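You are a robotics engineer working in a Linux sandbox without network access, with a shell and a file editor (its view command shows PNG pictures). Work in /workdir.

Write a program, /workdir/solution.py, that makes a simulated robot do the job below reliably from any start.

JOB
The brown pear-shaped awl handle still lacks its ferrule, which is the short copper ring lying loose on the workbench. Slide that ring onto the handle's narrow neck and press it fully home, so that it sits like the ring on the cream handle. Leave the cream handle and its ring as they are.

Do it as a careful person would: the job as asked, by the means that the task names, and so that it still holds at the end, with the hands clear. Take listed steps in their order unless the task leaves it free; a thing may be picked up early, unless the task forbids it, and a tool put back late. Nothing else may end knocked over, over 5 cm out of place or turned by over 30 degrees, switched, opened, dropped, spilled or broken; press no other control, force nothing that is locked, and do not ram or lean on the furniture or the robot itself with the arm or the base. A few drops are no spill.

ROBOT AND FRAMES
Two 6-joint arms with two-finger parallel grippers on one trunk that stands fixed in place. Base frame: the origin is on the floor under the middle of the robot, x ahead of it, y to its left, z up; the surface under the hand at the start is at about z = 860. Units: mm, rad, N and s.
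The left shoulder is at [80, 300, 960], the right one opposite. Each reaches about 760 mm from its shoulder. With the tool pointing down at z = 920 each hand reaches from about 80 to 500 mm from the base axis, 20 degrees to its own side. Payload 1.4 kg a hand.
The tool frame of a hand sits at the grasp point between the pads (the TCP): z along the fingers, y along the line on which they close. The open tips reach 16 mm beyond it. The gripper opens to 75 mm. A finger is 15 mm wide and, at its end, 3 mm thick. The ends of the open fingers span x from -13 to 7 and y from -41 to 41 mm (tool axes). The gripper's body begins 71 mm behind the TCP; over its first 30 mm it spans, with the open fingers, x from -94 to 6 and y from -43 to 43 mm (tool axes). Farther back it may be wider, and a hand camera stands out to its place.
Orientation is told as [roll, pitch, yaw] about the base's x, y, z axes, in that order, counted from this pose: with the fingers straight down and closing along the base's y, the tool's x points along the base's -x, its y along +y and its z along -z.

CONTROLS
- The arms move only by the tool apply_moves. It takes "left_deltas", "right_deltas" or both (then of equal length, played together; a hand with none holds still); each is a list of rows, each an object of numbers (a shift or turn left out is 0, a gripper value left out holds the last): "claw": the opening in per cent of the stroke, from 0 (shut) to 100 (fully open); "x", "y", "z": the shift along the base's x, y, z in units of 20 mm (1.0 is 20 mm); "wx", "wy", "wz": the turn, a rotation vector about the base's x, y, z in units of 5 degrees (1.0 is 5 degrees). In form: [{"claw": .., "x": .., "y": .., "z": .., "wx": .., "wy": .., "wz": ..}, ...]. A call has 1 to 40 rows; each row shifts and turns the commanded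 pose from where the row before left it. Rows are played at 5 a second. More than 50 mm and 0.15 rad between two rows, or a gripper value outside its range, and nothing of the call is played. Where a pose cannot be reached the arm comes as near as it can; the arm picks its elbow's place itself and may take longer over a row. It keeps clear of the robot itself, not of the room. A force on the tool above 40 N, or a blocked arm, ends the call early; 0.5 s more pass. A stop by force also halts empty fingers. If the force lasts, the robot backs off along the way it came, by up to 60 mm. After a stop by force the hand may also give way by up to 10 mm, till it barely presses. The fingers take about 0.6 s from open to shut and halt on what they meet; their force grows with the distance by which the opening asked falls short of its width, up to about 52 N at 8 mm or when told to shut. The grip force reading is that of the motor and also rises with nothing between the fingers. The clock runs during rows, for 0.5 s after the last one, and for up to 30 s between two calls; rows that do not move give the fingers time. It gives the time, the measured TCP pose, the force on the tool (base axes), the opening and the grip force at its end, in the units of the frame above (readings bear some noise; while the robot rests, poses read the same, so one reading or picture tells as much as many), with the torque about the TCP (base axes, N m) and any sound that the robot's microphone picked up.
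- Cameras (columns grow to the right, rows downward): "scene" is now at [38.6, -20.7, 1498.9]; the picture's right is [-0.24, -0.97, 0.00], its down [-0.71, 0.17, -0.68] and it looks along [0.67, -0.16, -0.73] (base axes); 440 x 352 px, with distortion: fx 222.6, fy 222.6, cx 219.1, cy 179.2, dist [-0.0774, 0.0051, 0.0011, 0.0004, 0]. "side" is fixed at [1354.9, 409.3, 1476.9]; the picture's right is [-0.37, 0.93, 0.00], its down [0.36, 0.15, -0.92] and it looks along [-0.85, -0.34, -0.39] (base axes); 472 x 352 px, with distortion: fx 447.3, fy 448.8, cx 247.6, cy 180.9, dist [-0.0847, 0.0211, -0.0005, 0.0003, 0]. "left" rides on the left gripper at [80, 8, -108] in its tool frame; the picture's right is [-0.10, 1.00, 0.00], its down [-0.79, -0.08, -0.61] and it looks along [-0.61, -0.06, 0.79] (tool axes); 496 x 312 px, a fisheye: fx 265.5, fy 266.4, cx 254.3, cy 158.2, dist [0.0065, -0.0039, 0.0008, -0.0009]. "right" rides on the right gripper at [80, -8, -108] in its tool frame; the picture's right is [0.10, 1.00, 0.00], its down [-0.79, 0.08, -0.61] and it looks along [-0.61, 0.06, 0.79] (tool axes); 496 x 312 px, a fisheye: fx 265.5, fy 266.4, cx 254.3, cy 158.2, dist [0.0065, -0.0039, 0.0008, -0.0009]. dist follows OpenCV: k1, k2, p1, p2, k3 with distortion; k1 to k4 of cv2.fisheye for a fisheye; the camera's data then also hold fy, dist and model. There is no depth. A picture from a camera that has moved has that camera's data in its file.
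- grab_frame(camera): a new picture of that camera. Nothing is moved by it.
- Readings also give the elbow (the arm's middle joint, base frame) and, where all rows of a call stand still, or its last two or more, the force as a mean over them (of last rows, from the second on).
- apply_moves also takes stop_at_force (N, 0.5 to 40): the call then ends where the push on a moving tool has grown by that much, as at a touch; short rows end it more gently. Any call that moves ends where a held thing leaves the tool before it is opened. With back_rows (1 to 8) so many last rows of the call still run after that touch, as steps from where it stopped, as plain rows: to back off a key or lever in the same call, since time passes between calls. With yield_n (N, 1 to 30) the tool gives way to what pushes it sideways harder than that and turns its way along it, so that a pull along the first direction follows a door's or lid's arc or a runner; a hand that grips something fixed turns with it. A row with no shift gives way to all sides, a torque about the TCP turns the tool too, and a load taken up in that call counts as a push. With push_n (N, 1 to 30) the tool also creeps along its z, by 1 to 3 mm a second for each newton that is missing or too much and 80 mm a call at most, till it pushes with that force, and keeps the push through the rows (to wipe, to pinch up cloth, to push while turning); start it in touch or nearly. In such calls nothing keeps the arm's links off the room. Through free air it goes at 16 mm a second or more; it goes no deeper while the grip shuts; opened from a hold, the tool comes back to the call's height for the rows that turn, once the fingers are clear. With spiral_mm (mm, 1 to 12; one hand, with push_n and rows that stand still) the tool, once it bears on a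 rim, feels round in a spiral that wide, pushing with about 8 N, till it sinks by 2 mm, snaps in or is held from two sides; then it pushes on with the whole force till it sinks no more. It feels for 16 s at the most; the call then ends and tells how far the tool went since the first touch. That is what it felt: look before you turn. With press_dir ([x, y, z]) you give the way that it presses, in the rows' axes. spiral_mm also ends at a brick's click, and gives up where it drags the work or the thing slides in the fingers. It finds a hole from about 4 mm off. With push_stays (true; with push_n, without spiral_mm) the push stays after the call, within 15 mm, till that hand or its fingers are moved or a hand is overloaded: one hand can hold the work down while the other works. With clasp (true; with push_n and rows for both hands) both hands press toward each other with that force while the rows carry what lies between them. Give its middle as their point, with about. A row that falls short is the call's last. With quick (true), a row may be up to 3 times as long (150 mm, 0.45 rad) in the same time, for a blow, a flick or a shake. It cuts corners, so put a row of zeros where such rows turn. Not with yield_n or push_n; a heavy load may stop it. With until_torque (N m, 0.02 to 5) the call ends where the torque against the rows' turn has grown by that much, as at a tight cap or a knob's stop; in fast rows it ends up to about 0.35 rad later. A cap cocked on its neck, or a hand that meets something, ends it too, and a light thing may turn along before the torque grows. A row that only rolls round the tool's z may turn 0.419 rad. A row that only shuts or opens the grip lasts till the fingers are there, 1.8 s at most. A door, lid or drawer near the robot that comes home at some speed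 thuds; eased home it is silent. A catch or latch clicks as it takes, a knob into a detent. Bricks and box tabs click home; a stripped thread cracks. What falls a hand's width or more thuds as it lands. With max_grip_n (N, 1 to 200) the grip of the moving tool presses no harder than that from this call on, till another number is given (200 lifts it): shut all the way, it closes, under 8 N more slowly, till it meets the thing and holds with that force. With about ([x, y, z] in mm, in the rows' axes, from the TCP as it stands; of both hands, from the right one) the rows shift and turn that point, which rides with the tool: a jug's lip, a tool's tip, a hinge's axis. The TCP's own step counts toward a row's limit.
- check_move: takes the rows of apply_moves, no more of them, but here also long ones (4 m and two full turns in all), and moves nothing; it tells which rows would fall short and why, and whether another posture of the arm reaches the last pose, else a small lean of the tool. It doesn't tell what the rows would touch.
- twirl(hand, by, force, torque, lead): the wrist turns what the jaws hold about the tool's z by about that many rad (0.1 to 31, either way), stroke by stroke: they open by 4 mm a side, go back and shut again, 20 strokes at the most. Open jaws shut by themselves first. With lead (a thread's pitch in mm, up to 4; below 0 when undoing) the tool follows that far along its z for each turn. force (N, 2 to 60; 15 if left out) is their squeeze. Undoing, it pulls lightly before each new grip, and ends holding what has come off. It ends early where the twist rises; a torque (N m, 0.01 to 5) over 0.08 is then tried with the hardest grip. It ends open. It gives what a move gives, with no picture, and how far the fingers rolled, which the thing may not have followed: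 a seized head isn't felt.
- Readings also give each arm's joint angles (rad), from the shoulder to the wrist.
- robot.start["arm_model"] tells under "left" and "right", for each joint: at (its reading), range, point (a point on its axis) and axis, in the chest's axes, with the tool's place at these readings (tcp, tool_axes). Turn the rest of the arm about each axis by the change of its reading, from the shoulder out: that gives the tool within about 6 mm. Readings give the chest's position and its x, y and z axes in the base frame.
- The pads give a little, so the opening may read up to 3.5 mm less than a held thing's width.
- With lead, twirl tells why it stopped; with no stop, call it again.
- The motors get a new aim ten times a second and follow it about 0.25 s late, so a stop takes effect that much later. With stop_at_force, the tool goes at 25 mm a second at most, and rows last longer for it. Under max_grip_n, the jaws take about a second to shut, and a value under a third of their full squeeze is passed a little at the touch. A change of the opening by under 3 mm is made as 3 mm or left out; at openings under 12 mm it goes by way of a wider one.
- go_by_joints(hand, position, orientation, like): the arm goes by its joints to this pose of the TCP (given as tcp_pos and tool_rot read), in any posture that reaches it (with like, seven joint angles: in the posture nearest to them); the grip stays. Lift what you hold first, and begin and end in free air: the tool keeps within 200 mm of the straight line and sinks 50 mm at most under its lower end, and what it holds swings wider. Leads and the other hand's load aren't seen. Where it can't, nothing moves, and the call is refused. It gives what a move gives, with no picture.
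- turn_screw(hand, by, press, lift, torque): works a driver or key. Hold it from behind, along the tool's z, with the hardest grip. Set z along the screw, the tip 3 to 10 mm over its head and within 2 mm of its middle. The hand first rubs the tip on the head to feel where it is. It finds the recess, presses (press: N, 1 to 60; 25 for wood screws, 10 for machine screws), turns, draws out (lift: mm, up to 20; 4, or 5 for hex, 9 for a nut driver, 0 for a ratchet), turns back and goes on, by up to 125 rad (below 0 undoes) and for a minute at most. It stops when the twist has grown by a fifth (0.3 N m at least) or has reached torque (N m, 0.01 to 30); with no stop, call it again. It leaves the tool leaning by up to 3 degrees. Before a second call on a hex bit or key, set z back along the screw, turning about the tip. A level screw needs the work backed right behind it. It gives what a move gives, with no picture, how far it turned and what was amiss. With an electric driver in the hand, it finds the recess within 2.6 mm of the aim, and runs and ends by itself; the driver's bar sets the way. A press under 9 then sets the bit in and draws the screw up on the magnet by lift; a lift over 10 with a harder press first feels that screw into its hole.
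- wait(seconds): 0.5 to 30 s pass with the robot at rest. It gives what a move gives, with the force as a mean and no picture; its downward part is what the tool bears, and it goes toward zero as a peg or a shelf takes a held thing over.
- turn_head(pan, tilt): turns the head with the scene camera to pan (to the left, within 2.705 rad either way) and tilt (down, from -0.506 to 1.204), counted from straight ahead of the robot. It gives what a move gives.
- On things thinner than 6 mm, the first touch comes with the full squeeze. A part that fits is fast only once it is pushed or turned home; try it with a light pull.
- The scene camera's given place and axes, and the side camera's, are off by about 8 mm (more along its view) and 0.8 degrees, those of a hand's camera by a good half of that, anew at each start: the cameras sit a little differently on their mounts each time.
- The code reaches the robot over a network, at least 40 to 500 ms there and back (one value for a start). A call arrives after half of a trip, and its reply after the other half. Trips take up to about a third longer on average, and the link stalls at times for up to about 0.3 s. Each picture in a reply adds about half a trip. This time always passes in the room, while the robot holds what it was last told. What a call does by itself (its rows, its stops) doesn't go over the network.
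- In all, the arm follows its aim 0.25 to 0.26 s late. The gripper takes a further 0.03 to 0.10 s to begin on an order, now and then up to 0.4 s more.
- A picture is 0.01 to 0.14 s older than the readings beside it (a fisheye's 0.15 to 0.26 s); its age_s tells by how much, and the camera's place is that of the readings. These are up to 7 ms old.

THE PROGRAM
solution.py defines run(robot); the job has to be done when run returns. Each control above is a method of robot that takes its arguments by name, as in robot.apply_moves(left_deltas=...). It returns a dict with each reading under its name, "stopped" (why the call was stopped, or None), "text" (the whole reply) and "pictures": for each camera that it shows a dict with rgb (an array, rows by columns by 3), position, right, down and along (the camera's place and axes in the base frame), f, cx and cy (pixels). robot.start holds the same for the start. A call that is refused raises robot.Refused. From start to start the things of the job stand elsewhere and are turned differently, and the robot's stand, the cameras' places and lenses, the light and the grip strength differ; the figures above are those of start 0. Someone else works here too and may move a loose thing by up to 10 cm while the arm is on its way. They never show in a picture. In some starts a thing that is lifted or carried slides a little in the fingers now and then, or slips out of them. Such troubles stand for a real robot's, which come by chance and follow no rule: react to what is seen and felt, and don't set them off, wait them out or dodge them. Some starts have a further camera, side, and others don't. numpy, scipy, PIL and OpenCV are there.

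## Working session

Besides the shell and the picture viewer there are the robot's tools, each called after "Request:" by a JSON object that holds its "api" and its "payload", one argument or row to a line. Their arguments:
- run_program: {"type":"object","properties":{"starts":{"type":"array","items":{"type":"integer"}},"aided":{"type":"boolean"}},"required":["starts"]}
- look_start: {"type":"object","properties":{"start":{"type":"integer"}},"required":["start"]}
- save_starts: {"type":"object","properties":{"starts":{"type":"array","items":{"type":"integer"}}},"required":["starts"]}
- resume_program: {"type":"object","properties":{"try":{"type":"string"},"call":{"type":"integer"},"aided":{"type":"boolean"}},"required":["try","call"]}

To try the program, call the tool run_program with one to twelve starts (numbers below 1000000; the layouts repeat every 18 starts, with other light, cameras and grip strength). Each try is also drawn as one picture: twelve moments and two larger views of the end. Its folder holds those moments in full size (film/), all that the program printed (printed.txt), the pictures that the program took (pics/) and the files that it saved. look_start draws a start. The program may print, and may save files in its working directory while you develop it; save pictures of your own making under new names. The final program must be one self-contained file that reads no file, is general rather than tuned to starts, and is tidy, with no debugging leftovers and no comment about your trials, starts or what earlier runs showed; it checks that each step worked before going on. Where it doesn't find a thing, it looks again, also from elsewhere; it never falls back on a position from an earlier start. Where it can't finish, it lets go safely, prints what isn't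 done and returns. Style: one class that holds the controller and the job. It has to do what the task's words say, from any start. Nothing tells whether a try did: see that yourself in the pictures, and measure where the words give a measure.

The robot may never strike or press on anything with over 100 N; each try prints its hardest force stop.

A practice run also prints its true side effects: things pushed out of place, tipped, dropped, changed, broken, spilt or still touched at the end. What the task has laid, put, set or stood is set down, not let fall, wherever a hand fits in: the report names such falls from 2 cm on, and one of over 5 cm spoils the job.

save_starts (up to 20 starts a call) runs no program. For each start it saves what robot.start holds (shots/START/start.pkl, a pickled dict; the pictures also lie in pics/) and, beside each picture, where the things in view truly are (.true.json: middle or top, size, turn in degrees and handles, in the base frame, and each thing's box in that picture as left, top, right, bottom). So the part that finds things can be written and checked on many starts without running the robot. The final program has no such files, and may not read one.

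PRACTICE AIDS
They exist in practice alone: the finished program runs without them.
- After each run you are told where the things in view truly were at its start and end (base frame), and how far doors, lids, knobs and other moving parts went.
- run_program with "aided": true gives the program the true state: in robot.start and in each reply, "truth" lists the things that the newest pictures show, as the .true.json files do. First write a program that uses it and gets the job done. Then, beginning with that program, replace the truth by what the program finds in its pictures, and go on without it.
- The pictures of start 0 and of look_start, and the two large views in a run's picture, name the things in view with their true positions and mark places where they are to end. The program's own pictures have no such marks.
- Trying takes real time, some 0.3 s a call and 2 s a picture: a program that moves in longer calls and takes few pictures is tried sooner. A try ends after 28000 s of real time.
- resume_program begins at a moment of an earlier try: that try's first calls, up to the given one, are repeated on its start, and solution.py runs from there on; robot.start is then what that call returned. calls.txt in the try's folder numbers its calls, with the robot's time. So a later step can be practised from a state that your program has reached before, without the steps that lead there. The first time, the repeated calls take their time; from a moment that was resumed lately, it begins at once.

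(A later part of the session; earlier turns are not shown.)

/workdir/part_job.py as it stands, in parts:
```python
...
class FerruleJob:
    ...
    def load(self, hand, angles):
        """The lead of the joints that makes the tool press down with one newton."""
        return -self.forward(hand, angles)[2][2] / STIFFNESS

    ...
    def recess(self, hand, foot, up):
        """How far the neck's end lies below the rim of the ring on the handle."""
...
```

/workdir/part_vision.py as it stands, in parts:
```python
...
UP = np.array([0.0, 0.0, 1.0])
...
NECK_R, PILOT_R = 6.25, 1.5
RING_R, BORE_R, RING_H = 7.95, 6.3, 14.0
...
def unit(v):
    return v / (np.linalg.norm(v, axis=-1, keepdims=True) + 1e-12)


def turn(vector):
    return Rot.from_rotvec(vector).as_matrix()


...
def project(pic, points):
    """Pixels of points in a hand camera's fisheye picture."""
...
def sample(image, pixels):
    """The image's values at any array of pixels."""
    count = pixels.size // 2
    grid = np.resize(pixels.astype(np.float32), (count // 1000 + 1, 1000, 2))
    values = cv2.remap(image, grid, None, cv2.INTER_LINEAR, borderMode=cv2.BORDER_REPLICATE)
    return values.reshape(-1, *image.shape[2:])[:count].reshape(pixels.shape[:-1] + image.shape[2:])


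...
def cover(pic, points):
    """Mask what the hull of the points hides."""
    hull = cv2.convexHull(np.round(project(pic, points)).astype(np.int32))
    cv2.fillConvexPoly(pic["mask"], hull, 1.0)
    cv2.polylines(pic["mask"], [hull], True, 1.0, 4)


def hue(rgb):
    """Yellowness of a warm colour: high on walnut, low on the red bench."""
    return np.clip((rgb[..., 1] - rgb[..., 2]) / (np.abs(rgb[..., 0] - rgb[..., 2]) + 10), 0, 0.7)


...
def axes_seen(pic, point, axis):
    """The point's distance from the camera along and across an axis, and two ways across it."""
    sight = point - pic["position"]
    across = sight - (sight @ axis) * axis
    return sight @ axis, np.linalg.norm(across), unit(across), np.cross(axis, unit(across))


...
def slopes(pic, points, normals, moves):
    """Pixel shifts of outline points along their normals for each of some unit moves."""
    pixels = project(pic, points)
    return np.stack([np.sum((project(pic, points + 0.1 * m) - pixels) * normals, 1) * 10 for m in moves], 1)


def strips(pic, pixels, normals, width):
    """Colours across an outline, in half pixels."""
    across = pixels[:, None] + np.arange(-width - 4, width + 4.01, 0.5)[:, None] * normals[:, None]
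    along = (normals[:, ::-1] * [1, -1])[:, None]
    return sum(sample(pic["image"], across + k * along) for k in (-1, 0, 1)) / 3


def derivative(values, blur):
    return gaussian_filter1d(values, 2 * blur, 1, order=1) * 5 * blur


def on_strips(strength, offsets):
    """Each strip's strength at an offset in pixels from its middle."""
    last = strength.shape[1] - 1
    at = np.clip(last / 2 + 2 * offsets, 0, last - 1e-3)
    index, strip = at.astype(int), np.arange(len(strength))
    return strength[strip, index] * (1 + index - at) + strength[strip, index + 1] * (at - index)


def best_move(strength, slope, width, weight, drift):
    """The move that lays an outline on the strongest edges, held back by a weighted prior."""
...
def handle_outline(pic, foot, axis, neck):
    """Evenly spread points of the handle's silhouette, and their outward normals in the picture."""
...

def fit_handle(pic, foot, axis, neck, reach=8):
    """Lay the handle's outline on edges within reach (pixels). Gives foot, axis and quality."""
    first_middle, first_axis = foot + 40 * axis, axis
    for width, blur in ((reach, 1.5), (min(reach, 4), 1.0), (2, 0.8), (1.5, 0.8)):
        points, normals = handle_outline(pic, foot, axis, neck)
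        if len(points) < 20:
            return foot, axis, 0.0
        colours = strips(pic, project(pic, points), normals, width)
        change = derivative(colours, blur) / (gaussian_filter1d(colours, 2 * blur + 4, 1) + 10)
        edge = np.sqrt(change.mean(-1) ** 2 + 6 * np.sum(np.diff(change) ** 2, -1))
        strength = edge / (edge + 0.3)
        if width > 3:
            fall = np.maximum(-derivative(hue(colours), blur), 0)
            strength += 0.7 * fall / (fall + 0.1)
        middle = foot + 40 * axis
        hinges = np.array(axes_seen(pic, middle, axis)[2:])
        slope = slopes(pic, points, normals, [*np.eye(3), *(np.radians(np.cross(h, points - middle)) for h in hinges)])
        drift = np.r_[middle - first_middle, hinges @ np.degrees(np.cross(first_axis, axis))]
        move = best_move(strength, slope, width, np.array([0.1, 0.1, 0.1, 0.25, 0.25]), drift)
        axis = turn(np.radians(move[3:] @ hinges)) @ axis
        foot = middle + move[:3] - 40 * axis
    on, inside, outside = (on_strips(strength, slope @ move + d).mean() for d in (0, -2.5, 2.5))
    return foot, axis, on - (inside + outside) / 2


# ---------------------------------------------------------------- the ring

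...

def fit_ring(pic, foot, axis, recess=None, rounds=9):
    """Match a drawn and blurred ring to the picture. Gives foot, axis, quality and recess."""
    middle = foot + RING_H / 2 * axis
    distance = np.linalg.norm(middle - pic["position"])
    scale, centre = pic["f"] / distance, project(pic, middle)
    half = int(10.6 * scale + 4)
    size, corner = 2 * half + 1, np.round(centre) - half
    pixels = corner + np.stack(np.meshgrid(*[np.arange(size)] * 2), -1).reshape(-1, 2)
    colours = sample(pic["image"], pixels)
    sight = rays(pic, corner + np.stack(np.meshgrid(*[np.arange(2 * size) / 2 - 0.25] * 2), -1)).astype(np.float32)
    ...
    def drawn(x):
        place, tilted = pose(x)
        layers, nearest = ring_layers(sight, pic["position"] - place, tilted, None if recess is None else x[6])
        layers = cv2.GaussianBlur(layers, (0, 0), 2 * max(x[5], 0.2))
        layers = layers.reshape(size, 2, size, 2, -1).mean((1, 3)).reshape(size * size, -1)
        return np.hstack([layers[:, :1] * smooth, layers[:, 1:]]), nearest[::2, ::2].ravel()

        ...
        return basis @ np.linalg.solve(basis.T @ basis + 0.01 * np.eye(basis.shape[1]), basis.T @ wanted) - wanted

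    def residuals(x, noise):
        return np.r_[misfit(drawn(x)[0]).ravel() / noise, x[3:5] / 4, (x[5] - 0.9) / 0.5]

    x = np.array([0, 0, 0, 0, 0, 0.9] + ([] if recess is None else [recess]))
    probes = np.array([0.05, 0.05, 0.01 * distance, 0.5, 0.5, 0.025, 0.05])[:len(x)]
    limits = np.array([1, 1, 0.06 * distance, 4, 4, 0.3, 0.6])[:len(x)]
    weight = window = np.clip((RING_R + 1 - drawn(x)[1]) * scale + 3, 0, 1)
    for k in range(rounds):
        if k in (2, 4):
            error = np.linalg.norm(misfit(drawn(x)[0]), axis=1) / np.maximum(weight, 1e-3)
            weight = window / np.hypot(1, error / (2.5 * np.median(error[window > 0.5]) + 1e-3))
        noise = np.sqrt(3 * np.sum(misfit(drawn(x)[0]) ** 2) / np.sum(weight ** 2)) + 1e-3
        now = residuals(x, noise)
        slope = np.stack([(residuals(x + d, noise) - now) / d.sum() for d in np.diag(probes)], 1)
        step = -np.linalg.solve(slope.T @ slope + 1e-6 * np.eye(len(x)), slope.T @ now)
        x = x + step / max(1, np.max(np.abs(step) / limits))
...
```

View /workdir/pics/a.png

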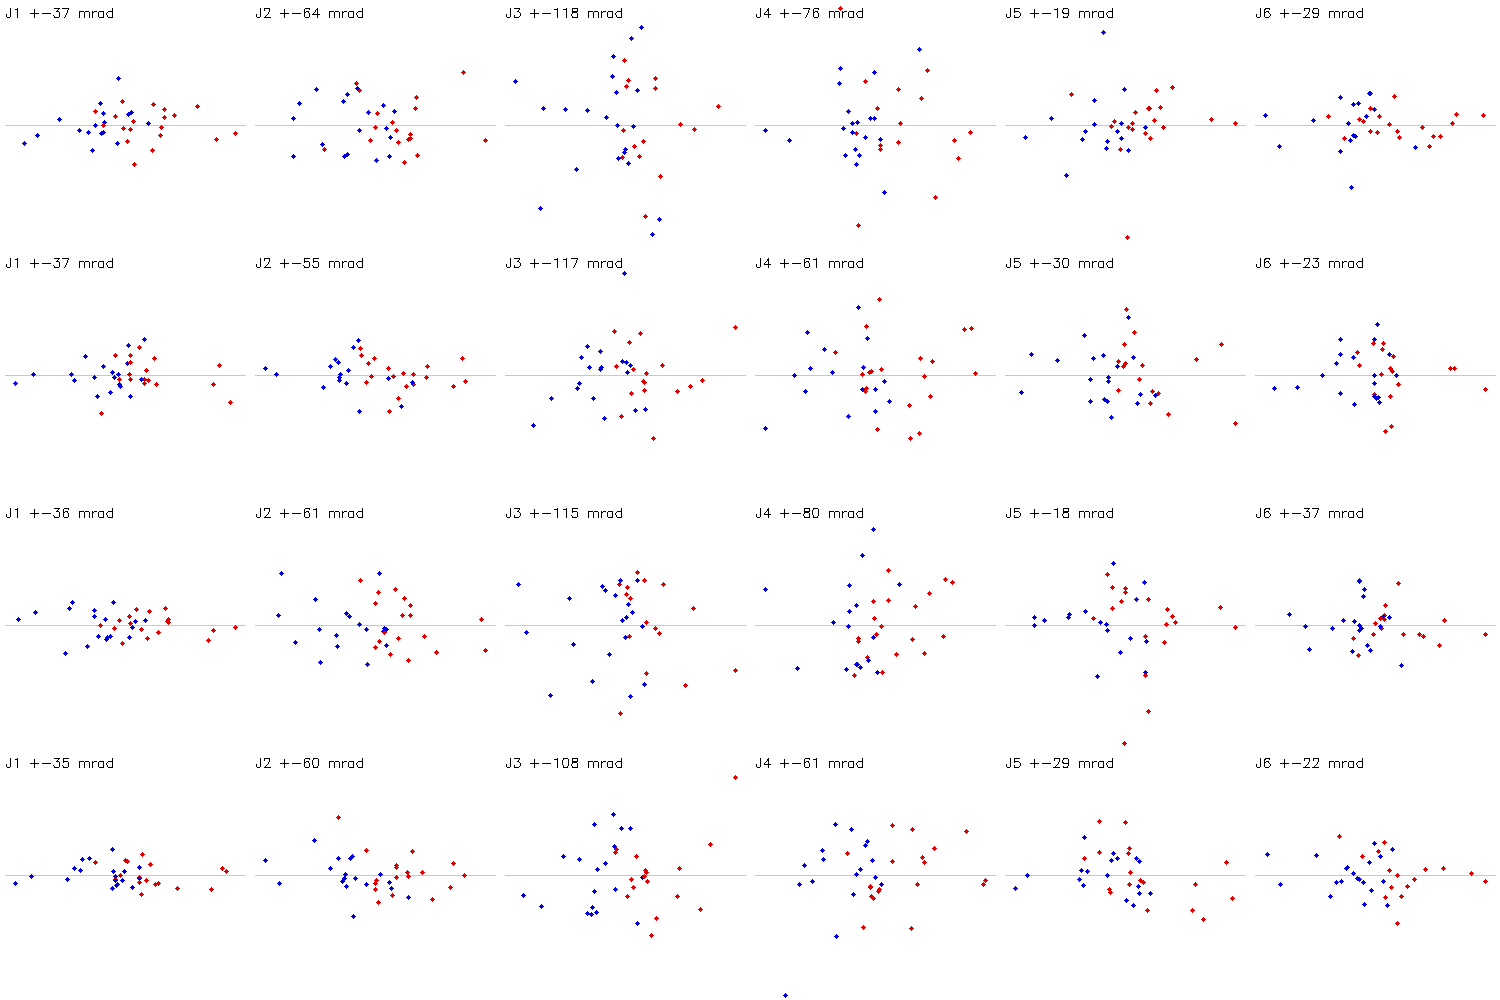

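```bash
cd /workdir; cat > t_hfit.py <<'E'
import sys,pickle,glob
from part_vision import *
import part_vision as V
np.set_printoptions(suppress=True,precision=1,linewidth=200)
def prep(d):
    p=dict(d['pic']);p['image']=p['rgb'].astype(np.float32);p['mask']=d['mask'].astype(np.float32);return p
def fit2(pic, foot, axis, neck, reach=8, mode='rel', swell=.5, sig=4., last=.8):
    first_middle, first_axis, grown = foot + 40 * axis, axis, 0.
    for width, blur in ((reach, 1.5), (min(reach, 4), 1.0), (2, last), (1.5, last)):
        points, normals = handle_outline(pic, foot, axis, neck)
        if len(points) < 20: return foot, axis, 0.0, 0
        colours = strips(pic, project(pic, points)+grown*normals, normals, width)
        level_=gaussian_filter1d(colours, 2 * blur + 4, 1) if mode=='rel' else colours.mean(1,keepdims=True)
        change = derivative(colours, blur) / (level_ + 10)
        edge = np.sqrt(change.mean(-1) ** 2 + 6 * np.sum(np.diff(change) ** 2, -1))
        strength = edge / (edge + 0.3)
        if width > 3:
            fall = np.maximum(-derivative(hue(colours), blur), 0); strength += 0.7 * fall / (fall + 0.1)
        middle = foot + 40 * axis
        hinges = np.array(axes_seen(pic, middle, axis)[2:])
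        slope = slopes(pic, points, normals, [*np.eye(3), *(np.radians(np.cross(h, points - middle)) for h in hinges)])
        slope=np.c_[slope,np.ones(len(slope))]
        drift = np.r_[middle - first_middle, hinges @ np.degrees(np.cross(first_axis, axis)),grown]
        move = best_move(strength, slope, width, np.array([0.1, 0.1, 0.1, 0.25, 1/sig,1/swell]), drift)
        axis = turn(np.radians(move[3:5] @ hinges)) @ axis; foot = middle + move[:3] - 40 * axis; grown+=move[5]
    on, inside, outside = (on_strips(strength, slope @ move + d).mean() for d in (0, -2.5, 2.5))
    return foot, axis, on - (inside + outside) / 2, grown
if __name__=='__main__':
  for f in sorted(glob.glob('runs/019_*/data.pkl')):
    D=pickle.load(open(f,'rb'));print(f,'ring ups',[x['fits'][0][2] for x in D if x['tag'].startswith('ring')][:5])
    S=[d for d in D if 'fits' in d and d['fits'][-1][0]=='handle' and d['T']['htilt']==0][:11]
    for d in S:
        p=prep(d);foot=d['fits'][-1][1];ax=unit(np.r_[np.radians(d['fits'][-1][2]),1]);pos,R=d['pose'];o=[]
        if d['tag'].startswith('slide'): cover(p,pos+np.array([[4+x,y,19+z] for x in(-12,9) for y in(-9,9) for z in(-14,3)])@R.T)
        u=unit((pos-[60,300*(1 if d['cam']=='left' else -1),0])*[1,1,0])
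        for mode,sw in(('rel',.01),('rel',.5),('abs',.01),('abs',.5)):
            a,b,q,g=fit2(p,foot,ax,NECK_R,4,mode,sw);o.append('%5.1f top %6.1f %5.1f g%5.2f|'%(np.degrees(b@u),(a+80*b)@u,(a+80*b)[2],g))
        print(d['tag'].ljust(9),'elev %3.0f'%np.degrees(np.arcsin(unit(p['position']-foot-40*UP)[2])),*o)
E
python t_hfit.py
```

```text
runs/019_start19/data.pkl ring ups [array([-4.5, -0.9]), array([-5.2, -0.5]), array([-5.2, -0.4]), array([-5.3, -0.3]), array([-5. , -0.5])]
carry30   elev  31  -0.0 top  559.0 927.1 g 0.00|  -0.0 top  559.0 927.1 g 0.00|  -0.0 top  559.0 927.1 g 0.00|   0.0 top  559.2 927.0 g-0.01|
carry32   elev  21   3.6 top  574.6 926.8 g 0.00|   3.6 top  574.6 926.8 g 0.00|   3.6 top  574.6 926.8 g 0.00|   3.6 top  574.6 926.8 g 0.00|
carry34   elev  17   4.6 top  576.3 929.0 g 0.00|   4.6 top  577.1 928.4 g 0.28|   3.5 top  574.9 929.0 g-0.00|   3.4 top  575.6 928.8 g 0.07|
carry36   elev  18   3.6 top  576.8 930.3 g 0.00|   3.7 top  576.9 930.2 g 0.07|   4.1 top  577.3 930.2 g 0.00|   3.7 top  576.8 930.2 g 0.01|
carry38   elev  15   5.5 top  578.7 930.8 g-0.00|   4.7 top  578.4 930.7 g 0.05|   5.2 top  578.4 930.9 g-0.00|   5.5 top  579.1 930.8 g 0.09|
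slide51   elev  32  -0.1 top  453.0 954.4 g 0.00|   0.9 top  452.8 955.4 g-0.09|   0.5 top  451.1 956.1 g-0.00|   0.5 top  451.1 956.1 g-0.01|
slide53   elev  21   0.4 top  443.1 962.5 g-0.00|  -0.2 top  441.6 962.8 g-0.12|  -0.2 top  440.6 963.1 g 0.00|  -0.6 top  440.1 963.1 g 0.01|
slide55   elev  21  -0.6 top  441.7 961.0 g-0.00|  -0.6 top  440.8 961.4 g-0.16|  -1.6 top  438.8 961.7 g 0.00|  -2.2 top  437.9 961.8 g-0.05|
slide57   elev  21  -0.3 top  443.2 960.6 g 0.00|  -1.3 top  440.9 961.1 g-0.24|  -2.4 top  439.1 961.4 g 0.00|  -2.3 top  439.5 961.2 g-0.05|
slide69   elev  19  -1.3 top  440.5 961.3 g 0.00|  -1.3 top  439.3 961.8 g-0.24|  -2.0 top  438.4 961.7 g-0.00|  -2.6 top  437.1 962.0 g-0.13|
slide79   elev  27  -1.4 top  442.3 959.2 g-0.00|  -1.7 top  441.0 959.6 g-0.15|  -3.1 top  438.8 959.9 g 0.00|  -2.6 top  439.2 959.9 g 0.01|
runs/019_start21/data.pkl ring ups [array([ 4. , -1.2]), array([ 3.8, -0.9]), array([ 3. , -1.3]), array([ 4.6, -0.8]), array([ 4.4, -0.9])]
carry40   elev  32  -3.0 top  426.1 931.9 g 0.00|  -3.0 top  426.1 931.9 g 0.00|  -2.3 top  429.6 930.5 g 0.00|  -2.5 top  427.8 931.4 g-0.23|
carry42   elev  19   1.0 top  439.2 928.5 g 0.00|   1.1 top  439.4 928.4 g 0.01|   1.0 top  439.2 928.5 g 0.00|   1.3 top  439.6 928.4 g 0.02|
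carry44   elev  17   4.9 top  449.0 929.3 g 0.00|   5.9 top  450.2 929.1 g-0.01|   4.2 top  448.5 929.3 g-0.00|   3.9 top  448.0 929.4 g-0.06|
carry46   elev  16   8.1 top  451.3 930.0 g 0.00|   8.1 top  451.3 930.0 g 0.00|   5.5 top  448.5 930.5 g-0.00|   6.0 top  448.7 930.6 g-0.15|
slide58   elev  34   0.7 top  449.5 932.3 g 0.00|   0.7 top  449.5 932.3 g 0.00|   0.7 top  449.5 932.3 g 0.00|   0.7 top  449.5 932.3 g 0.00|
slide60   elev  14   1.1 top  453.9 926.9 g 0.00|   1.1 top  453.9 926.9 g 0.00|   1.1 top  453.9 926.9 g 0.00|   1.1 top  453.9 926.9 g 0.00|
slide62   elev  12   4.0 top  459.2 928.2 g-0.00|   2.8 top  456.6 928.5 g-0.20|   4.2 top  458.9 928.2 g-0.00|   3.9 top  458.1 928.4 g-0.09|
slide64   elev  12   2.2 top  457.4 928.8 g 0.00|   1.2 top  457.1 928.8 g 0.05|   2.5 top  456.5 929.1 g 0.00|   1.8 top  456.3 929.0 g 0.02|
slide66   elev  13   3.6 top  455.7 929.2 g 0.00|   4.1 top  456.5 929.3 g 0.04|   3.5 top  455.9 929.2 g-0.00|   3.7 top  456.5 929.2 g 0.10|
slide68   elev  14   4.1 top  455.9 929.6 g-0.00|   4.7 top  456.7 929.4 g 0.08|   4.1 top  455.6 929.6 g-0.00|   3.3 top  455.2 929.5 g 0.04|
slide74   elev  18   5.3 top  454.5 928.7 g 0.00|   5.3 top  454.5 928.7 g 0.00|   5.3 top  454.5 928.7 g 0.00|   5.3 top  454.5 928.7 g 0.01|
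runs/019_start7/data.pkl ring ups [array([2. , 1.4]), array([1.2, 0.8]), array([2.2, 0.1]), array([ 2.1, -0. ]), array([2.2, 0.3])]
slide35   elev  39   2.2 top  386.5 936.2 g 0.00|   2.4 top  385.9 936.7 g-0.06|   2.8 top  386.4 936.6 g 0.00|   2.4 top  385.3 937.3 g-0.06|
slide37   elev  22  -3.2 top  382.4 936.0 g-0.00|  -3.2 top  382.4 936.0 g 0.00|  -2.5 top  382.5 936.2 g-0.00|  -2.5 top  383.0 936.0 g 0.08|
slide39   elev  19  -3.3 top  383.9 935.7 g-0.00|  -1.7 top  386.8 935.3 g 0.18|  -2.2 top  385.3 935.5 g-0.00|  -1.3 top  386.9 935.3 g 0.10|
slide41   elev  19  -3.0 top  384.6 936.0 g 0.00|  -3.0 top  384.7 935.9 g 0.00|  -2.9 top  384.8 935.9 g 0.00|  -2.5 top  386.1 935.7 g 0.01|
slide43   elev  20  -4.2 top  384.2 936.0 g-0.00|  -4.4 top  384.1 935.9 g 0.01|  -3.5 top  385.0 935.8 g-0.00|  -4.0 top  384.1 936.0 g-0.07|
slide45   elev  19  -5.0 top  385.3 936.0 g-0.00|  -5.0 top  385.5 935.9 g 0.04|  -5.2 top  384.8 936.1 g-0.00|  -5.3 top  385.1 935.9 g 0.09|
slide51   elev  24  -0.3 top  389.1 936.3 g 0.00|  -1.2 top  388.4 936.3 g 0.09|   0.1 top  389.5 936.3 g 0.00|   0.1 top  389.5 936.3 g 0.00|
slide53   elev  22  -2.1 top  385.6 936.0 g 0.00|  -2.1 top  385.6 936.0 g 0.00|  -2.1 top  385.6 936.0 g 0.00|  -2.1 top  385.6 936.0 g 0.00|
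slide55   elev  21  -3.2 top  385.3 936.5 g 0.00|  -3.2 top  385.3 936.5 g 0.00|  -3.2 top  385.4 936.4 g 0.00|  -3.2 top  385.3 936.5 g 0.00|
slide57   elev  21  -5.3 top  384.5 936.5 g 0.00|  -5.0 top  385.1 936.3 g 0.08|  -4.5 top  385.4 936.4 g 0.00|  -4.2 top  386.0 936.4 g 0.04|
slide63   elev  23  -1.0 top  389.1 936.4 g-0.00|  -1.9 top  388.5 936.1 g 0.10|  -1.0 top  389.1 936.4 g 0.00|  -1.0 top  389.1 936.4 g 0.00|
```

```bash
cd /workdir; cat > t_hfit2.py <<'E'
from t_hfit import *
def refine(pic,foot,axis,neck,up,sig=4.,swell=.5,blur=.8,out=None,rounds=4):
    grown=0.
    for k in range(rounds):
        points,normals=handle_outline(pic,foot,axis,neck)
        colours=strips(pic,project(pic,points)+grown*normals,normals,2)
        change=derivative(colours,blur)/(colours.mean(1,keepdims=True)+10)
        edge=np.sqrt(change.mean(-1)**2+6*np.sum(np.diff(change)**2,-1))[:,7:-7]
        d=np.arange(-2.5,2.6,.5);i=np.clip((edge*np.exp(-d*d/4.5)).argmax(1),1,9);r=np.arange(len(i))
        for _ in range(2): i=np.clip(i+np.argmax([edge[r,i-1],edge[r,i],edge[r,i+1]],0)-1,1,9)
        a,b,c=edge[r,i-1],edge[r,i],edge[r,i+1];off=d[i]+.25*np.clip((c-a)/np.maximum(2*b-a-c,1e-6),-2,2);w0=b/(b+.2)*(b>=np.maximum(a,c))
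        middle=foot+40*axis;hinges=np.array(axes_seen(pic,middle,axis)[2:])
        S=np.c_[slopes(pic,points,normals,[*np.eye(3),*(np.radians(np.cross(h,points-middle)) for h in hinges)]),np.ones(len(points))]
        drift=np.r_[0,0,0,hinges@np.degrees(np.cross(up,axis)),grown];P=np.array([.05,.05,.05,.25,1/sig,1/swell])**2;x=np.zeros(6)
        for _ in range(6):
            w=w0**2/(1+((off-S@x)/.35)**2)/.5**2;A=S.T@(S*w[:,None])+np.diag(P);x=np.linalg.solve(A,S.T@(w*off)-P*drift)
        if out is not None and k==rounds-1: out.append(np.c_[(points-foot)@axis,(off-S@x+grown+x[5])*np.linalg.norm(points-pic['position'],axis=1)/pic['f'],w0,np.abs(normals[:,0])])
        axis=turn(np.radians(x[3:5]@hinges))@axis;foot=middle+x[:3]-40*axis;grown+=x[5]
    return foot,axis,np.sqrt(np.linalg.inv(A)[4,4]),grown
if __name__=='__main__':
  out=[]
  for f in sorted(glob.glob('runs/019_*/data.pkl')):
    D=pickle.load(open(f,'rb'));ru=np.mean([x['fits'][0][2] for x in D if x['tag'].startswith('ring')][:5],0);print(f,'ring up',ru);ru=unit(np.r_[np.radians(ru),1])
    S=[d for d in D if 'fits' in d and d['fits'][-1][0]=='handle' and d['T']['htilt']==0][:11]
    for d in S:
        p=prep(d);foot=d['fits'][-1][1];ax=unit(np.r_[np.radians(d['fits'][-1][2]),1]);pos,R=d['pose'];o=[]
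        if d['tag'].startswith('slide'): cover(p,pos+np.array([[4+x,y,19+z] for x in(-12,9) for y in(-9,9) for z in(-14,3)])@R.T)
        u=unit((pos-[60,300*(1 if d['cam']=='left' else -1),0])*[1,1,0])
        for sig,sw in((10,.01),(10,.5),(.1,.01),(.1,.5)):
            a,b,q,g=refine(p,foot,ax,NECK_R,ru if d['cam']=='right' else UP,sig,sw,out=out if (sig,sw)==(10,.01) else None,rounds=6);o.append('%5.1f(%3.1f) top %6.1f %5.1f g%5.2f|'%(np.degrees(b@u),q,(a+80*b)@u,(a+80*b)[2],g))
        print(d['tag'].ljust(9),'ru %4.1f'%np.degrees(ru@u),*o)
  O=np.vstack(out);O=O[(O[:,2]>.4)&(O[:,3]>.5)]
  print([(z,round(float(np.median(O[np.abs(O[:,0]-z)<2,1])),2)) for z in range(4,80,4)])
E
python t_hfit2.py
```

```text
runs/019_start19/data.pkl ring up [-5.  -0.5]
carry30   ru -4.6  -0.4(1.7) top  559.2 926.6 g 0.00|   1.1(3.3) top  563.1 925.0 g 0.18|  -0.0(0.1) top  559.7 926.5 g 0.00|  -0.0(0.1) top  560.5 926.0 g 0.09|
carry32   ru -4.6   0.6(2.1) top  570.7 927.2 g 0.00|   1.0(2.9) top  571.7 926.9 g 0.13|  -0.0(0.1) top  569.9 927.2 g 0.00|  -0.0(0.1) top  570.7 926.9 g 0.14|
carry34   ru -4.6   3.6(1.5) top  575.0 929.1 g 0.00|   4.2(2.4) top  576.6 928.6 g 0.16|  -0.0(0.1) top  571.6 929.2 g-0.00|  -0.0(0.1) top  570.4 929.6 g-0.23|
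carry36   ru -4.6   1.1(1.2) top  573.7 930.5 g 0.00|   1.6(2.2) top  574.7 930.4 g 0.11|  -0.0(0.1) top  572.4 930.4 g-0.00|  -0.0(0.1) top  572.4 930.5 g-0.02|
carry38   ru -4.6   4.5(1.1) top  577.5 930.8 g 0.00|   4.8(1.2) top  578.4 930.7 g 0.10|  -0.0(0.1) top  573.3 931.1 g-0.00|  -0.0(0.1) top  572.6 931.3 g-0.25|
slide51   ru -4.7  -1.8(3.0) top  448.0 957.1 g-0.00|  -2.0(3.3) top  446.9 957.7 g-0.09|  -4.7(0.1) top  445.1 956.3 g-0.00|  -4.7(0.1) top  444.8 956.6 g-0.01|
slide53   ru -4.7  -2.7(1.7) top  437.9 963.0 g-0.00|  -4.5(2.6) top  434.2 963.8 g-0.31|  -4.7(0.1) top  435.8 962.9 g-0.00|  -4.7(0.1) top  433.8 963.9 g-0.34|
slide55   ru -4.7  -3.8(1.5) top  436.7 961.4 g-0.00|  -5.6(2.3) top  432.7 962.4 g-0.40|  -4.7(0.1) top  435.8 961.4 g-0.00|  -4.7(0.1) top  434.2 962.1 g-0.29|
slide57   ru -4.7  -3.8(1.4) top  437.9 961.1 g-0.00|  -5.3(2.2) top  434.7 961.8 g-0.33|  -4.7(0.1) top  436.9 961.0 g-0.00|  -4.7(0.1) top  435.8 961.6 g-0.24|
slide69   ru -4.7  -3.4(1.5) top  437.0 961.5 g-0.00|  -4.9(2.3) top  433.8 962.1 g-0.32|  -4.7(0.1) top  435.6 961.5 g-0.00|  -4.7(0.1) top  434.2 962.1 g-0.30|
slide79   ru -4.7  -4.5(1.3) top  438.1 959.6 g-0.00|  -5.9(2.0) top  434.9 960.6 g-0.38|  -4.7(0.1) top  438.0 959.6 g-0.00|  -4.7(0.1) top  436.9 960.1 g-0.20|
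runs/019_start21/data.pkl ring up [ 4. -1.]
carry40   ru  4.1  -1.8(1.5) top  430.4 929.9 g 0.00|  -0.7(2.7) top  433.5 928.5 g 0.16|   0.0(0.1) top  432.5 929.4 g 0.00|   0.0(0.1) top  434.8 928.0 g 0.22|
carry42   ru  4.1   4.8(2.9) top  442.9 928.5 g 0.00|   5.3(2.9) top  444.1 928.1 g 0.11|   0.0(0.1) top  437.6 928.9 g-0.00|   0.0(0.1) top  435.7 929.7 g-0.30|
carry44   ru  4.1   9.3(1.6) top  453.1 929.2 g-0.00|   8.9(1.8) top  452.4 929.4 g-0.10|   0.0(0.1) top  443.5 929.8 g-0.00|   0.0(0.1) top  442.1 930.5 g-0.37|
carry46   ru  4.1   6.2(1.2) top  448.9 930.5 g-0.00|   4.1(1.4) top  445.7 931.1 g-0.44|   0.0(0.1) top  442.4 930.8 g-0.00|   0.0(0.1) top  440.5 931.6 g-0.86|
slide58   ru  3.2  -0.1(1.4) top  447.7 933.0 g-0.00|  -0.2(2.6) top  447.0 933.4 g-0.04|   3.2(0.1) top  452.2 931.4 g 0.00|   3.2(0.1) top  454.7 929.8 g 0.31|
slide60   ru  3.2   3.2(3.0) top  456.4 927.0 g 0.00|   5.7(4.3) top  459.6 926.5 g 0.16|   3.3(0.1) top  456.8 926.8 g 0.00|   3.3(0.1) top  457.4 926.6 g 0.13|
slide62   ru  3.2   2.3(2.2) top  456.8 928.3 g-0.00|   2.9(3.3) top  457.5 928.2 g-0.00|   3.3(0.1) top  458.0 928.2 g-0.00|   3.3(0.1) top  458.0 928.2 g-0.00|
slide64   ru  3.2   3.4(1.7) top  456.3 929.3 g 0.00|   3.6(2.9) top  456.7 929.2 g 0.04|   3.3(0.1) top  456.3 929.3 g 0.00|   3.3(0.1) top  456.3 929.3 g 0.02|
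slide66   ru  3.2   3.2(2.0) top  454.9 929.4 g 0.00|   4.2(3.0) top  457.0 929.0 g 0.24|   3.3(0.1) top  454.9 929.3 g 0.00|   3.3(0.1) top  455.9 929.2 g 0.16|
slide68   ru  3.2   3.2(1.9) top  454.9 929.7 g 0.00|   3.2(2.9) top  455.9 929.5 g 0.12|   3.3(0.1) top  455.0 929.6 g 0.00|   3.3(0.1) top  456.1 929.5 g 0.14|
slide74   ru  3.2   4.3(2.7) top  453.9 929.6 g 0.00|   7.7(2.5) top  457.9 928.9 g 0.21|   3.3(0.1) top  453.0 929.7 g 0.00|   3.3(0.1) top  453.2 929.7 g 0.01|
runs/019_start7/data.pkl ring up [1.9 0.5]
slide35   ru  1.8   3.0(3.8) top  386.9 936.2 g-0.00|   3.0(4.0) top  386.5 936.5 g-0.04|   1.8(0.1) top  385.3 936.5 g-0.00|   1.8(0.1) top  384.8 937.1 g-0.06|
slide37   ru  1.8  -3.3(2.0) top  382.1 936.2 g 0.00|  -1.8(3.4) top  385.4 935.5 g 0.24|   1.8(0.1) top  388.7 935.5 g 0.00|   1.8(0.1) top  391.0 934.5 g 0.49|
slide39   ru  1.8  -1.6(2.6) top  385.9 935.5 g 0.00|  -1.0(3.9) top  387.0 935.4 g 0.06|   1.8(0.1) top  389.7 935.4 g 0.00|   1.8(0.1) top  390.6 935.1 g 0.15|
slide41   ru  1.8  -2.1(2.4) top  385.9 936.1 g 0.00|  -1.4(3.9) top  387.2 935.8 g 0.09|   1.8(0.1) top  390.5 935.8 g 0.00|   1.8(0.1) top  391.7 935.3 g 0.24|
slide43   ru  1.8  -3.1(2.0) top  385.6 935.8 g 0.00|  -2.6(3.1) top  386.7 935.7 g 0.09|   1.8(0.1) top  390.9 935.6 g 0.00|   1.8(0.1) top  392.3 935.1 g 0.34|
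slide45   ru  1.8  -4.7(2.1) top  384.9 936.2 g 0.00|  -4.1(3.0) top  386.7 935.8 g 0.15|   1.8(0.1) top  392.5 935.9 g 0.00|   1.8(0.1) top  393.1 935.6 g 0.12|
slide51   ru  1.8  -2.1(1.8) top  386.1 936.9 g 0.00|  -1.0(3.1) top  388.2 936.5 g 0.18|   1.8(0.1) top  392.0 935.8 g 0.00|   1.8(0.1) top  392.4 935.6 g 0.23|
slide53   ru  1.8  -1.5(1.9) top  385.8 936.3 g 0.00|  -0.3(3.0) top  388.0 935.8 g 0.21|   1.8(0.1) top  389.4 936.0 g 0.00|   1.8(0.1) top  391.4 935.1 g 0.41|
slide55   ru  1.8  -2.3(1.9) top  385.8 936.5 g 0.00|  -1.5(2.9) top  387.3 936.2 g 0.15|   1.8(0.1) top  390.4 936.3 g 0.00|   1.8(0.1) top  391.9 935.6 g 0.36|
slide57   ru  1.8  -4.0(2.0) top  386.3 936.3 g 0.00|  -3.4(2.9) top  387.3 936.1 g 0.10|   1.8(0.1) top  392.0 936.1 g 0.00|   1.8(0.1) top  393.3 935.5 g 0.36|
slide63   ru  1.8  -2.7(1.7) top  386.7 936.9 g 0.00|  -1.7(2.9) top  388.8 936.3 g 0.18|   1.8(0.1) top  392.6 936.0 g 0.00|   1.8(0.1) top  394.3 935.2 g 0.51|
[(4, 0.09), (8, -0.08), (12, 0.0), (16, -0.14), (20, 0.0), (24, 0.03), (28, -0.09), (32, 0.03), (36, 0.09), (40, 0.04), (44, -0.04), (48, -0.07), (52, -0.01), (56, -0.03), (60, 0.05), (64, 0.06), (68, -0.06), (72, -0.06), (76, -0.01)]
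```

```bash
cd /workdir; python - <<'E'
s=open('part_vision.py').read()
a=s.index('def fit_handle(');b=s.index('# ---------------------------------------------------------------- the ring')
s=s[:a]+'''def edge_offsets(edge):
    """Where each strip's nearest strong edge lies, in pixels from its middle, and a weight for it."""
    offsets = (np.arange(edge.shape[1]) - edge.shape[1] // 2) / 2
    peak = np.zeros(edge.shape, bool)
    peak[:, 1:-1] = (edge[:, 1:-1] >= edge[:, :-2]) & (edge[:, 1:-1] >= edge[:, 2:])
    index = np.clip((peak * edge * np.exp(-offsets ** 2 / 4.5)).argmax(1), 1, edge.shape[1] - 2)
    before, top, after = (edge[np.arange(len(edge)), index + k] for k in (-1, 0, 1))
    fraction = np.clip((after - before) / np.maximum(2 * top - before - after, 1e-6), -2, 2) / 4
    return offsets[index] + fraction, top / (top + 0.2)


def fit_handle(pic, foot, up, neck, doubt):
    """Lay the handle's outline on the picture's edges, first by search and then by least squares.
    Its lean along the view shows poorly, so that is held to up within doubt (degrees).
    Gives foot, axis and quality."""
    expected, axis = foot + 40 * up, up
    weight = np.array([0.1, 0.1, 0.1, 0.25, 1 / doubt])
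    for width, blur in ((8, 1.5), (4, 1.0), (2, 0.8), (2, 0.8), (2, 0.8), (2, 0.8)):
        points, normals = handle_outline(pic, foot, axis, neck)
        if len(points) < 20:
            return foot, axis, 0.0
        colours = strips(pic, project(pic, points), normals, width)
        change = derivative(colours, blur) / (gaussian_filter1d(colours, 4 * blur + 4, 1) + 10)
        edge = np.sqrt(change.mean(-1) ** 2 + 6 * np.sum(np.diff(change) ** 2, -1))
        strength = edge / (edge + 0.3)
        middle = foot + 40 * axis
        hinges = np.array(axes_seen(pic, middle, axis)[2:])
        slope = slopes(pic, points, normals, [*np.eye(3), *(np.radians(np.cross(h, points - middle)) for h in hinges)])
        drift = np.r_[middle - expected, hinges @ np.degrees(np.cross(up, axis))]
        if width > 2:
            fall = np.maximum(-derivative(hue(colours), blur), 0)
            move = best_move(strength + 0.7 * fall / (fall + 0.1), slope, width, weight, drift)
        else:
            offsets, trust = edge_offsets(edge)
            move = np.zeros(5)
            for _ in range(5):
                pull = slope.T * 4 * trust ** 2 / (1 + ((offsets - slope @ move) / 0.35) ** 2)
                move = np.linalg.solve(pull @ slope + np.diag(weight ** 2), pull @ offsets - weight ** 2 * drift)
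        axis = turn(np.radians(move[3:] @ hinges)) @ axis
        foot = middle + move[:3] - 40 * axis
    on, inside, outside = (on_strips(strength, slope @ move + d).mean() for d in (0, -2.5, 2.5))
    return foot, axis, on - (inside + outside) / 2


'''+s[b:]
s=s.replace('''def fit_ring(pic, foot, axis, recess=None, rounds=9):
    """Match a drawn and blurred ring to the picture. Gives foot, axis, quality and recess."""''','''def fit_ring(pic, foot, axis, recess=None, doubt=50.0, rounds=9):
    """Match a drawn and blurred ring to the picture, its distance held within doubt (mm).
    Gives foot, axis, quality and recess."""''')
s=s.replace("x[3:5] / 4, (x[5] - 0.9) / 0.5]","x[2] / doubt, x[3:5] / 4, (x[5] - 0.9) / 0.5]")
s=s.replace("""weight = window = np.clip((RING_R + 1 - drawn(x)[1]) * scale + 3, 0, 1)
""","""weight = window = np.clip((RING_R + 1 - drawn(x)[1]) * scale + 3, 0, 1) * (1 - sample(pic["mask"], pixels))
    if np.sum(window > 0.5) < 40:
        return foot, axis, 0.0, recess
""")
open('part_vision.py','w').write(s)
E
cat > t_held.py <<'E'
from t_hfit import *
for f in sorted(glob.glob('runs/019_*/data.pkl')):
    D=pickle.load(open(f,'rb'));R_=[x for x in D if x['tag'].startswith('ring')];x=R_[-1];pos,R=x['pose']
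    up=unit(np.r_[np.radians(np.mean([y['fits'][0][2] for y in R_[-3:]],0)),1]);held=(x['fits'][0][1]-pos)@R*[1,0,1];ax=unit(up@R*[1,0,1]);print(f,held,np.degrees(np.arctan2(-ax[0],-ax[2])))
    p=prep(x);a=fit_ring(p,x['fits'][0][1],up);print(' free',(a[0]-pos)@R,a[2])
    o=[]
    for d in [d for d in D if d['tag'].startswith('slide')][:30:2]:
        p=prep(d);pos,R=d['pose'];a,b,q,_=fit_ring(p,pos+R@held,R@ax,doubt=.05);b=b@R
        o.append('%s %.0f %.0f q%.2f'%((a-pos)@R-held,np.degrees(np.arctan2(-b[0],-b[2])),np.degrees(b[1]),q))
    print(*o,sep=' | ')
E
python t_held.py
```

```text
runs/019_start19/data.pkl [ 3.5  0.  20.6] 29.86548999818577
 free [ 3.5  0.4 20.6] 0.9719793728257332
[ 1.7 -0.3  0.4] 35 1 q0.91 | [ 2.2 -0.4  0.6] 36 -1 q0.74 | [ 1.8 -0.2  0.6] 35 -3 q0.77 | [ 1.9 -0.4  0.5] 35 2 q0.93 | [ 2.  -0.4  0.8] 33 -4 q0.78 | [ 2.2 -0.1  0.5] 36 -0 q0.75 | [ 2.  -0.7  0.4] 37 1 q0.77 | [ 1.7 -1.   0.3] 36 2 q0.66 | [ 1.7 -0.5  0.5] 34 2 q0.87 | [1.9 0.5 0.4] 36 -1 q0.65 | [1.3 0.6 0.3] 34 -1 q0.83 | [ 1.  -1.4  0.3] 32 9 q0.91 | [ 1.9 -1.8  0.5] 36 2 q0.94 | [-0.3  1.  -0.1] 29 -1 q0.65 | [-0.5  3.5 -0.4] 29 -5 q0.43
runs/019_start21/data.pkl [ 4.9 -0.  20.8] 39.3760464619413
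 free [ 4.9 -0.5 20.8] 0.9450943728590936
[ 0.3 -0.8  0. ] 41 2 q0.95 | [-0.  -0.5 -0.1] 40 1 q0.97 | [ 0.1 -0.6 -0. ] 40 1 q0.98 | [-0.1 -0.4 -0.2] 40 1 q0.91 | [ 0.  -0.1 -0.1] 40 1 q0.94 | [ 0.2 -0.2 -0.2] 42 1 q0.95 | [-0.  -0.5 -0.1] 40 1 q0.96 | [ 0.1 -0.6 -0.1] 41 1 q0.96 | [ 0.3 -0.1 -0.1] 41 0 q0.93
runs/019_start7/data.pkl [ 5.1  0.  19.9] 30.00065740241869
 free [ 5.1  0.6 19.8] 0.9610480587519501
[ 0.5  0.3 -0.3] 34 0 q0.96 | [-0.1  0.3 -0.1] 30 -0 q0.97 | [0.1 0.1 0. ] 30 -0 q0.97 | [-0.3  0.7 -0.3] 30 -1 q0.96 | [0.1 0.1 0. ] 30 0 q0.97 | [-0.1  0.7 -0.1] 30 -0 q0.97 | [0.2 0.5 0. ] 31 -0 q0.97 | [ 0.  -0.3 -0. ] 30 1 q0.97 | [-0.2  0.1 -0.1] 30 0 q0.96 | [ 0. -0. -0.] 30 0 q0.97 | [ 0.2 -0.1  0.1] 30 0 q0.97 | [0.1 0.  0. ] 30 0 q0.97 | [-0.1  0.3 -0.1] 30 0 q0.97 | [-0.  -0.  -0.1] 31 1 q0.96 | [ 0.   0.3 -0. ] 30 0 q0.97
```

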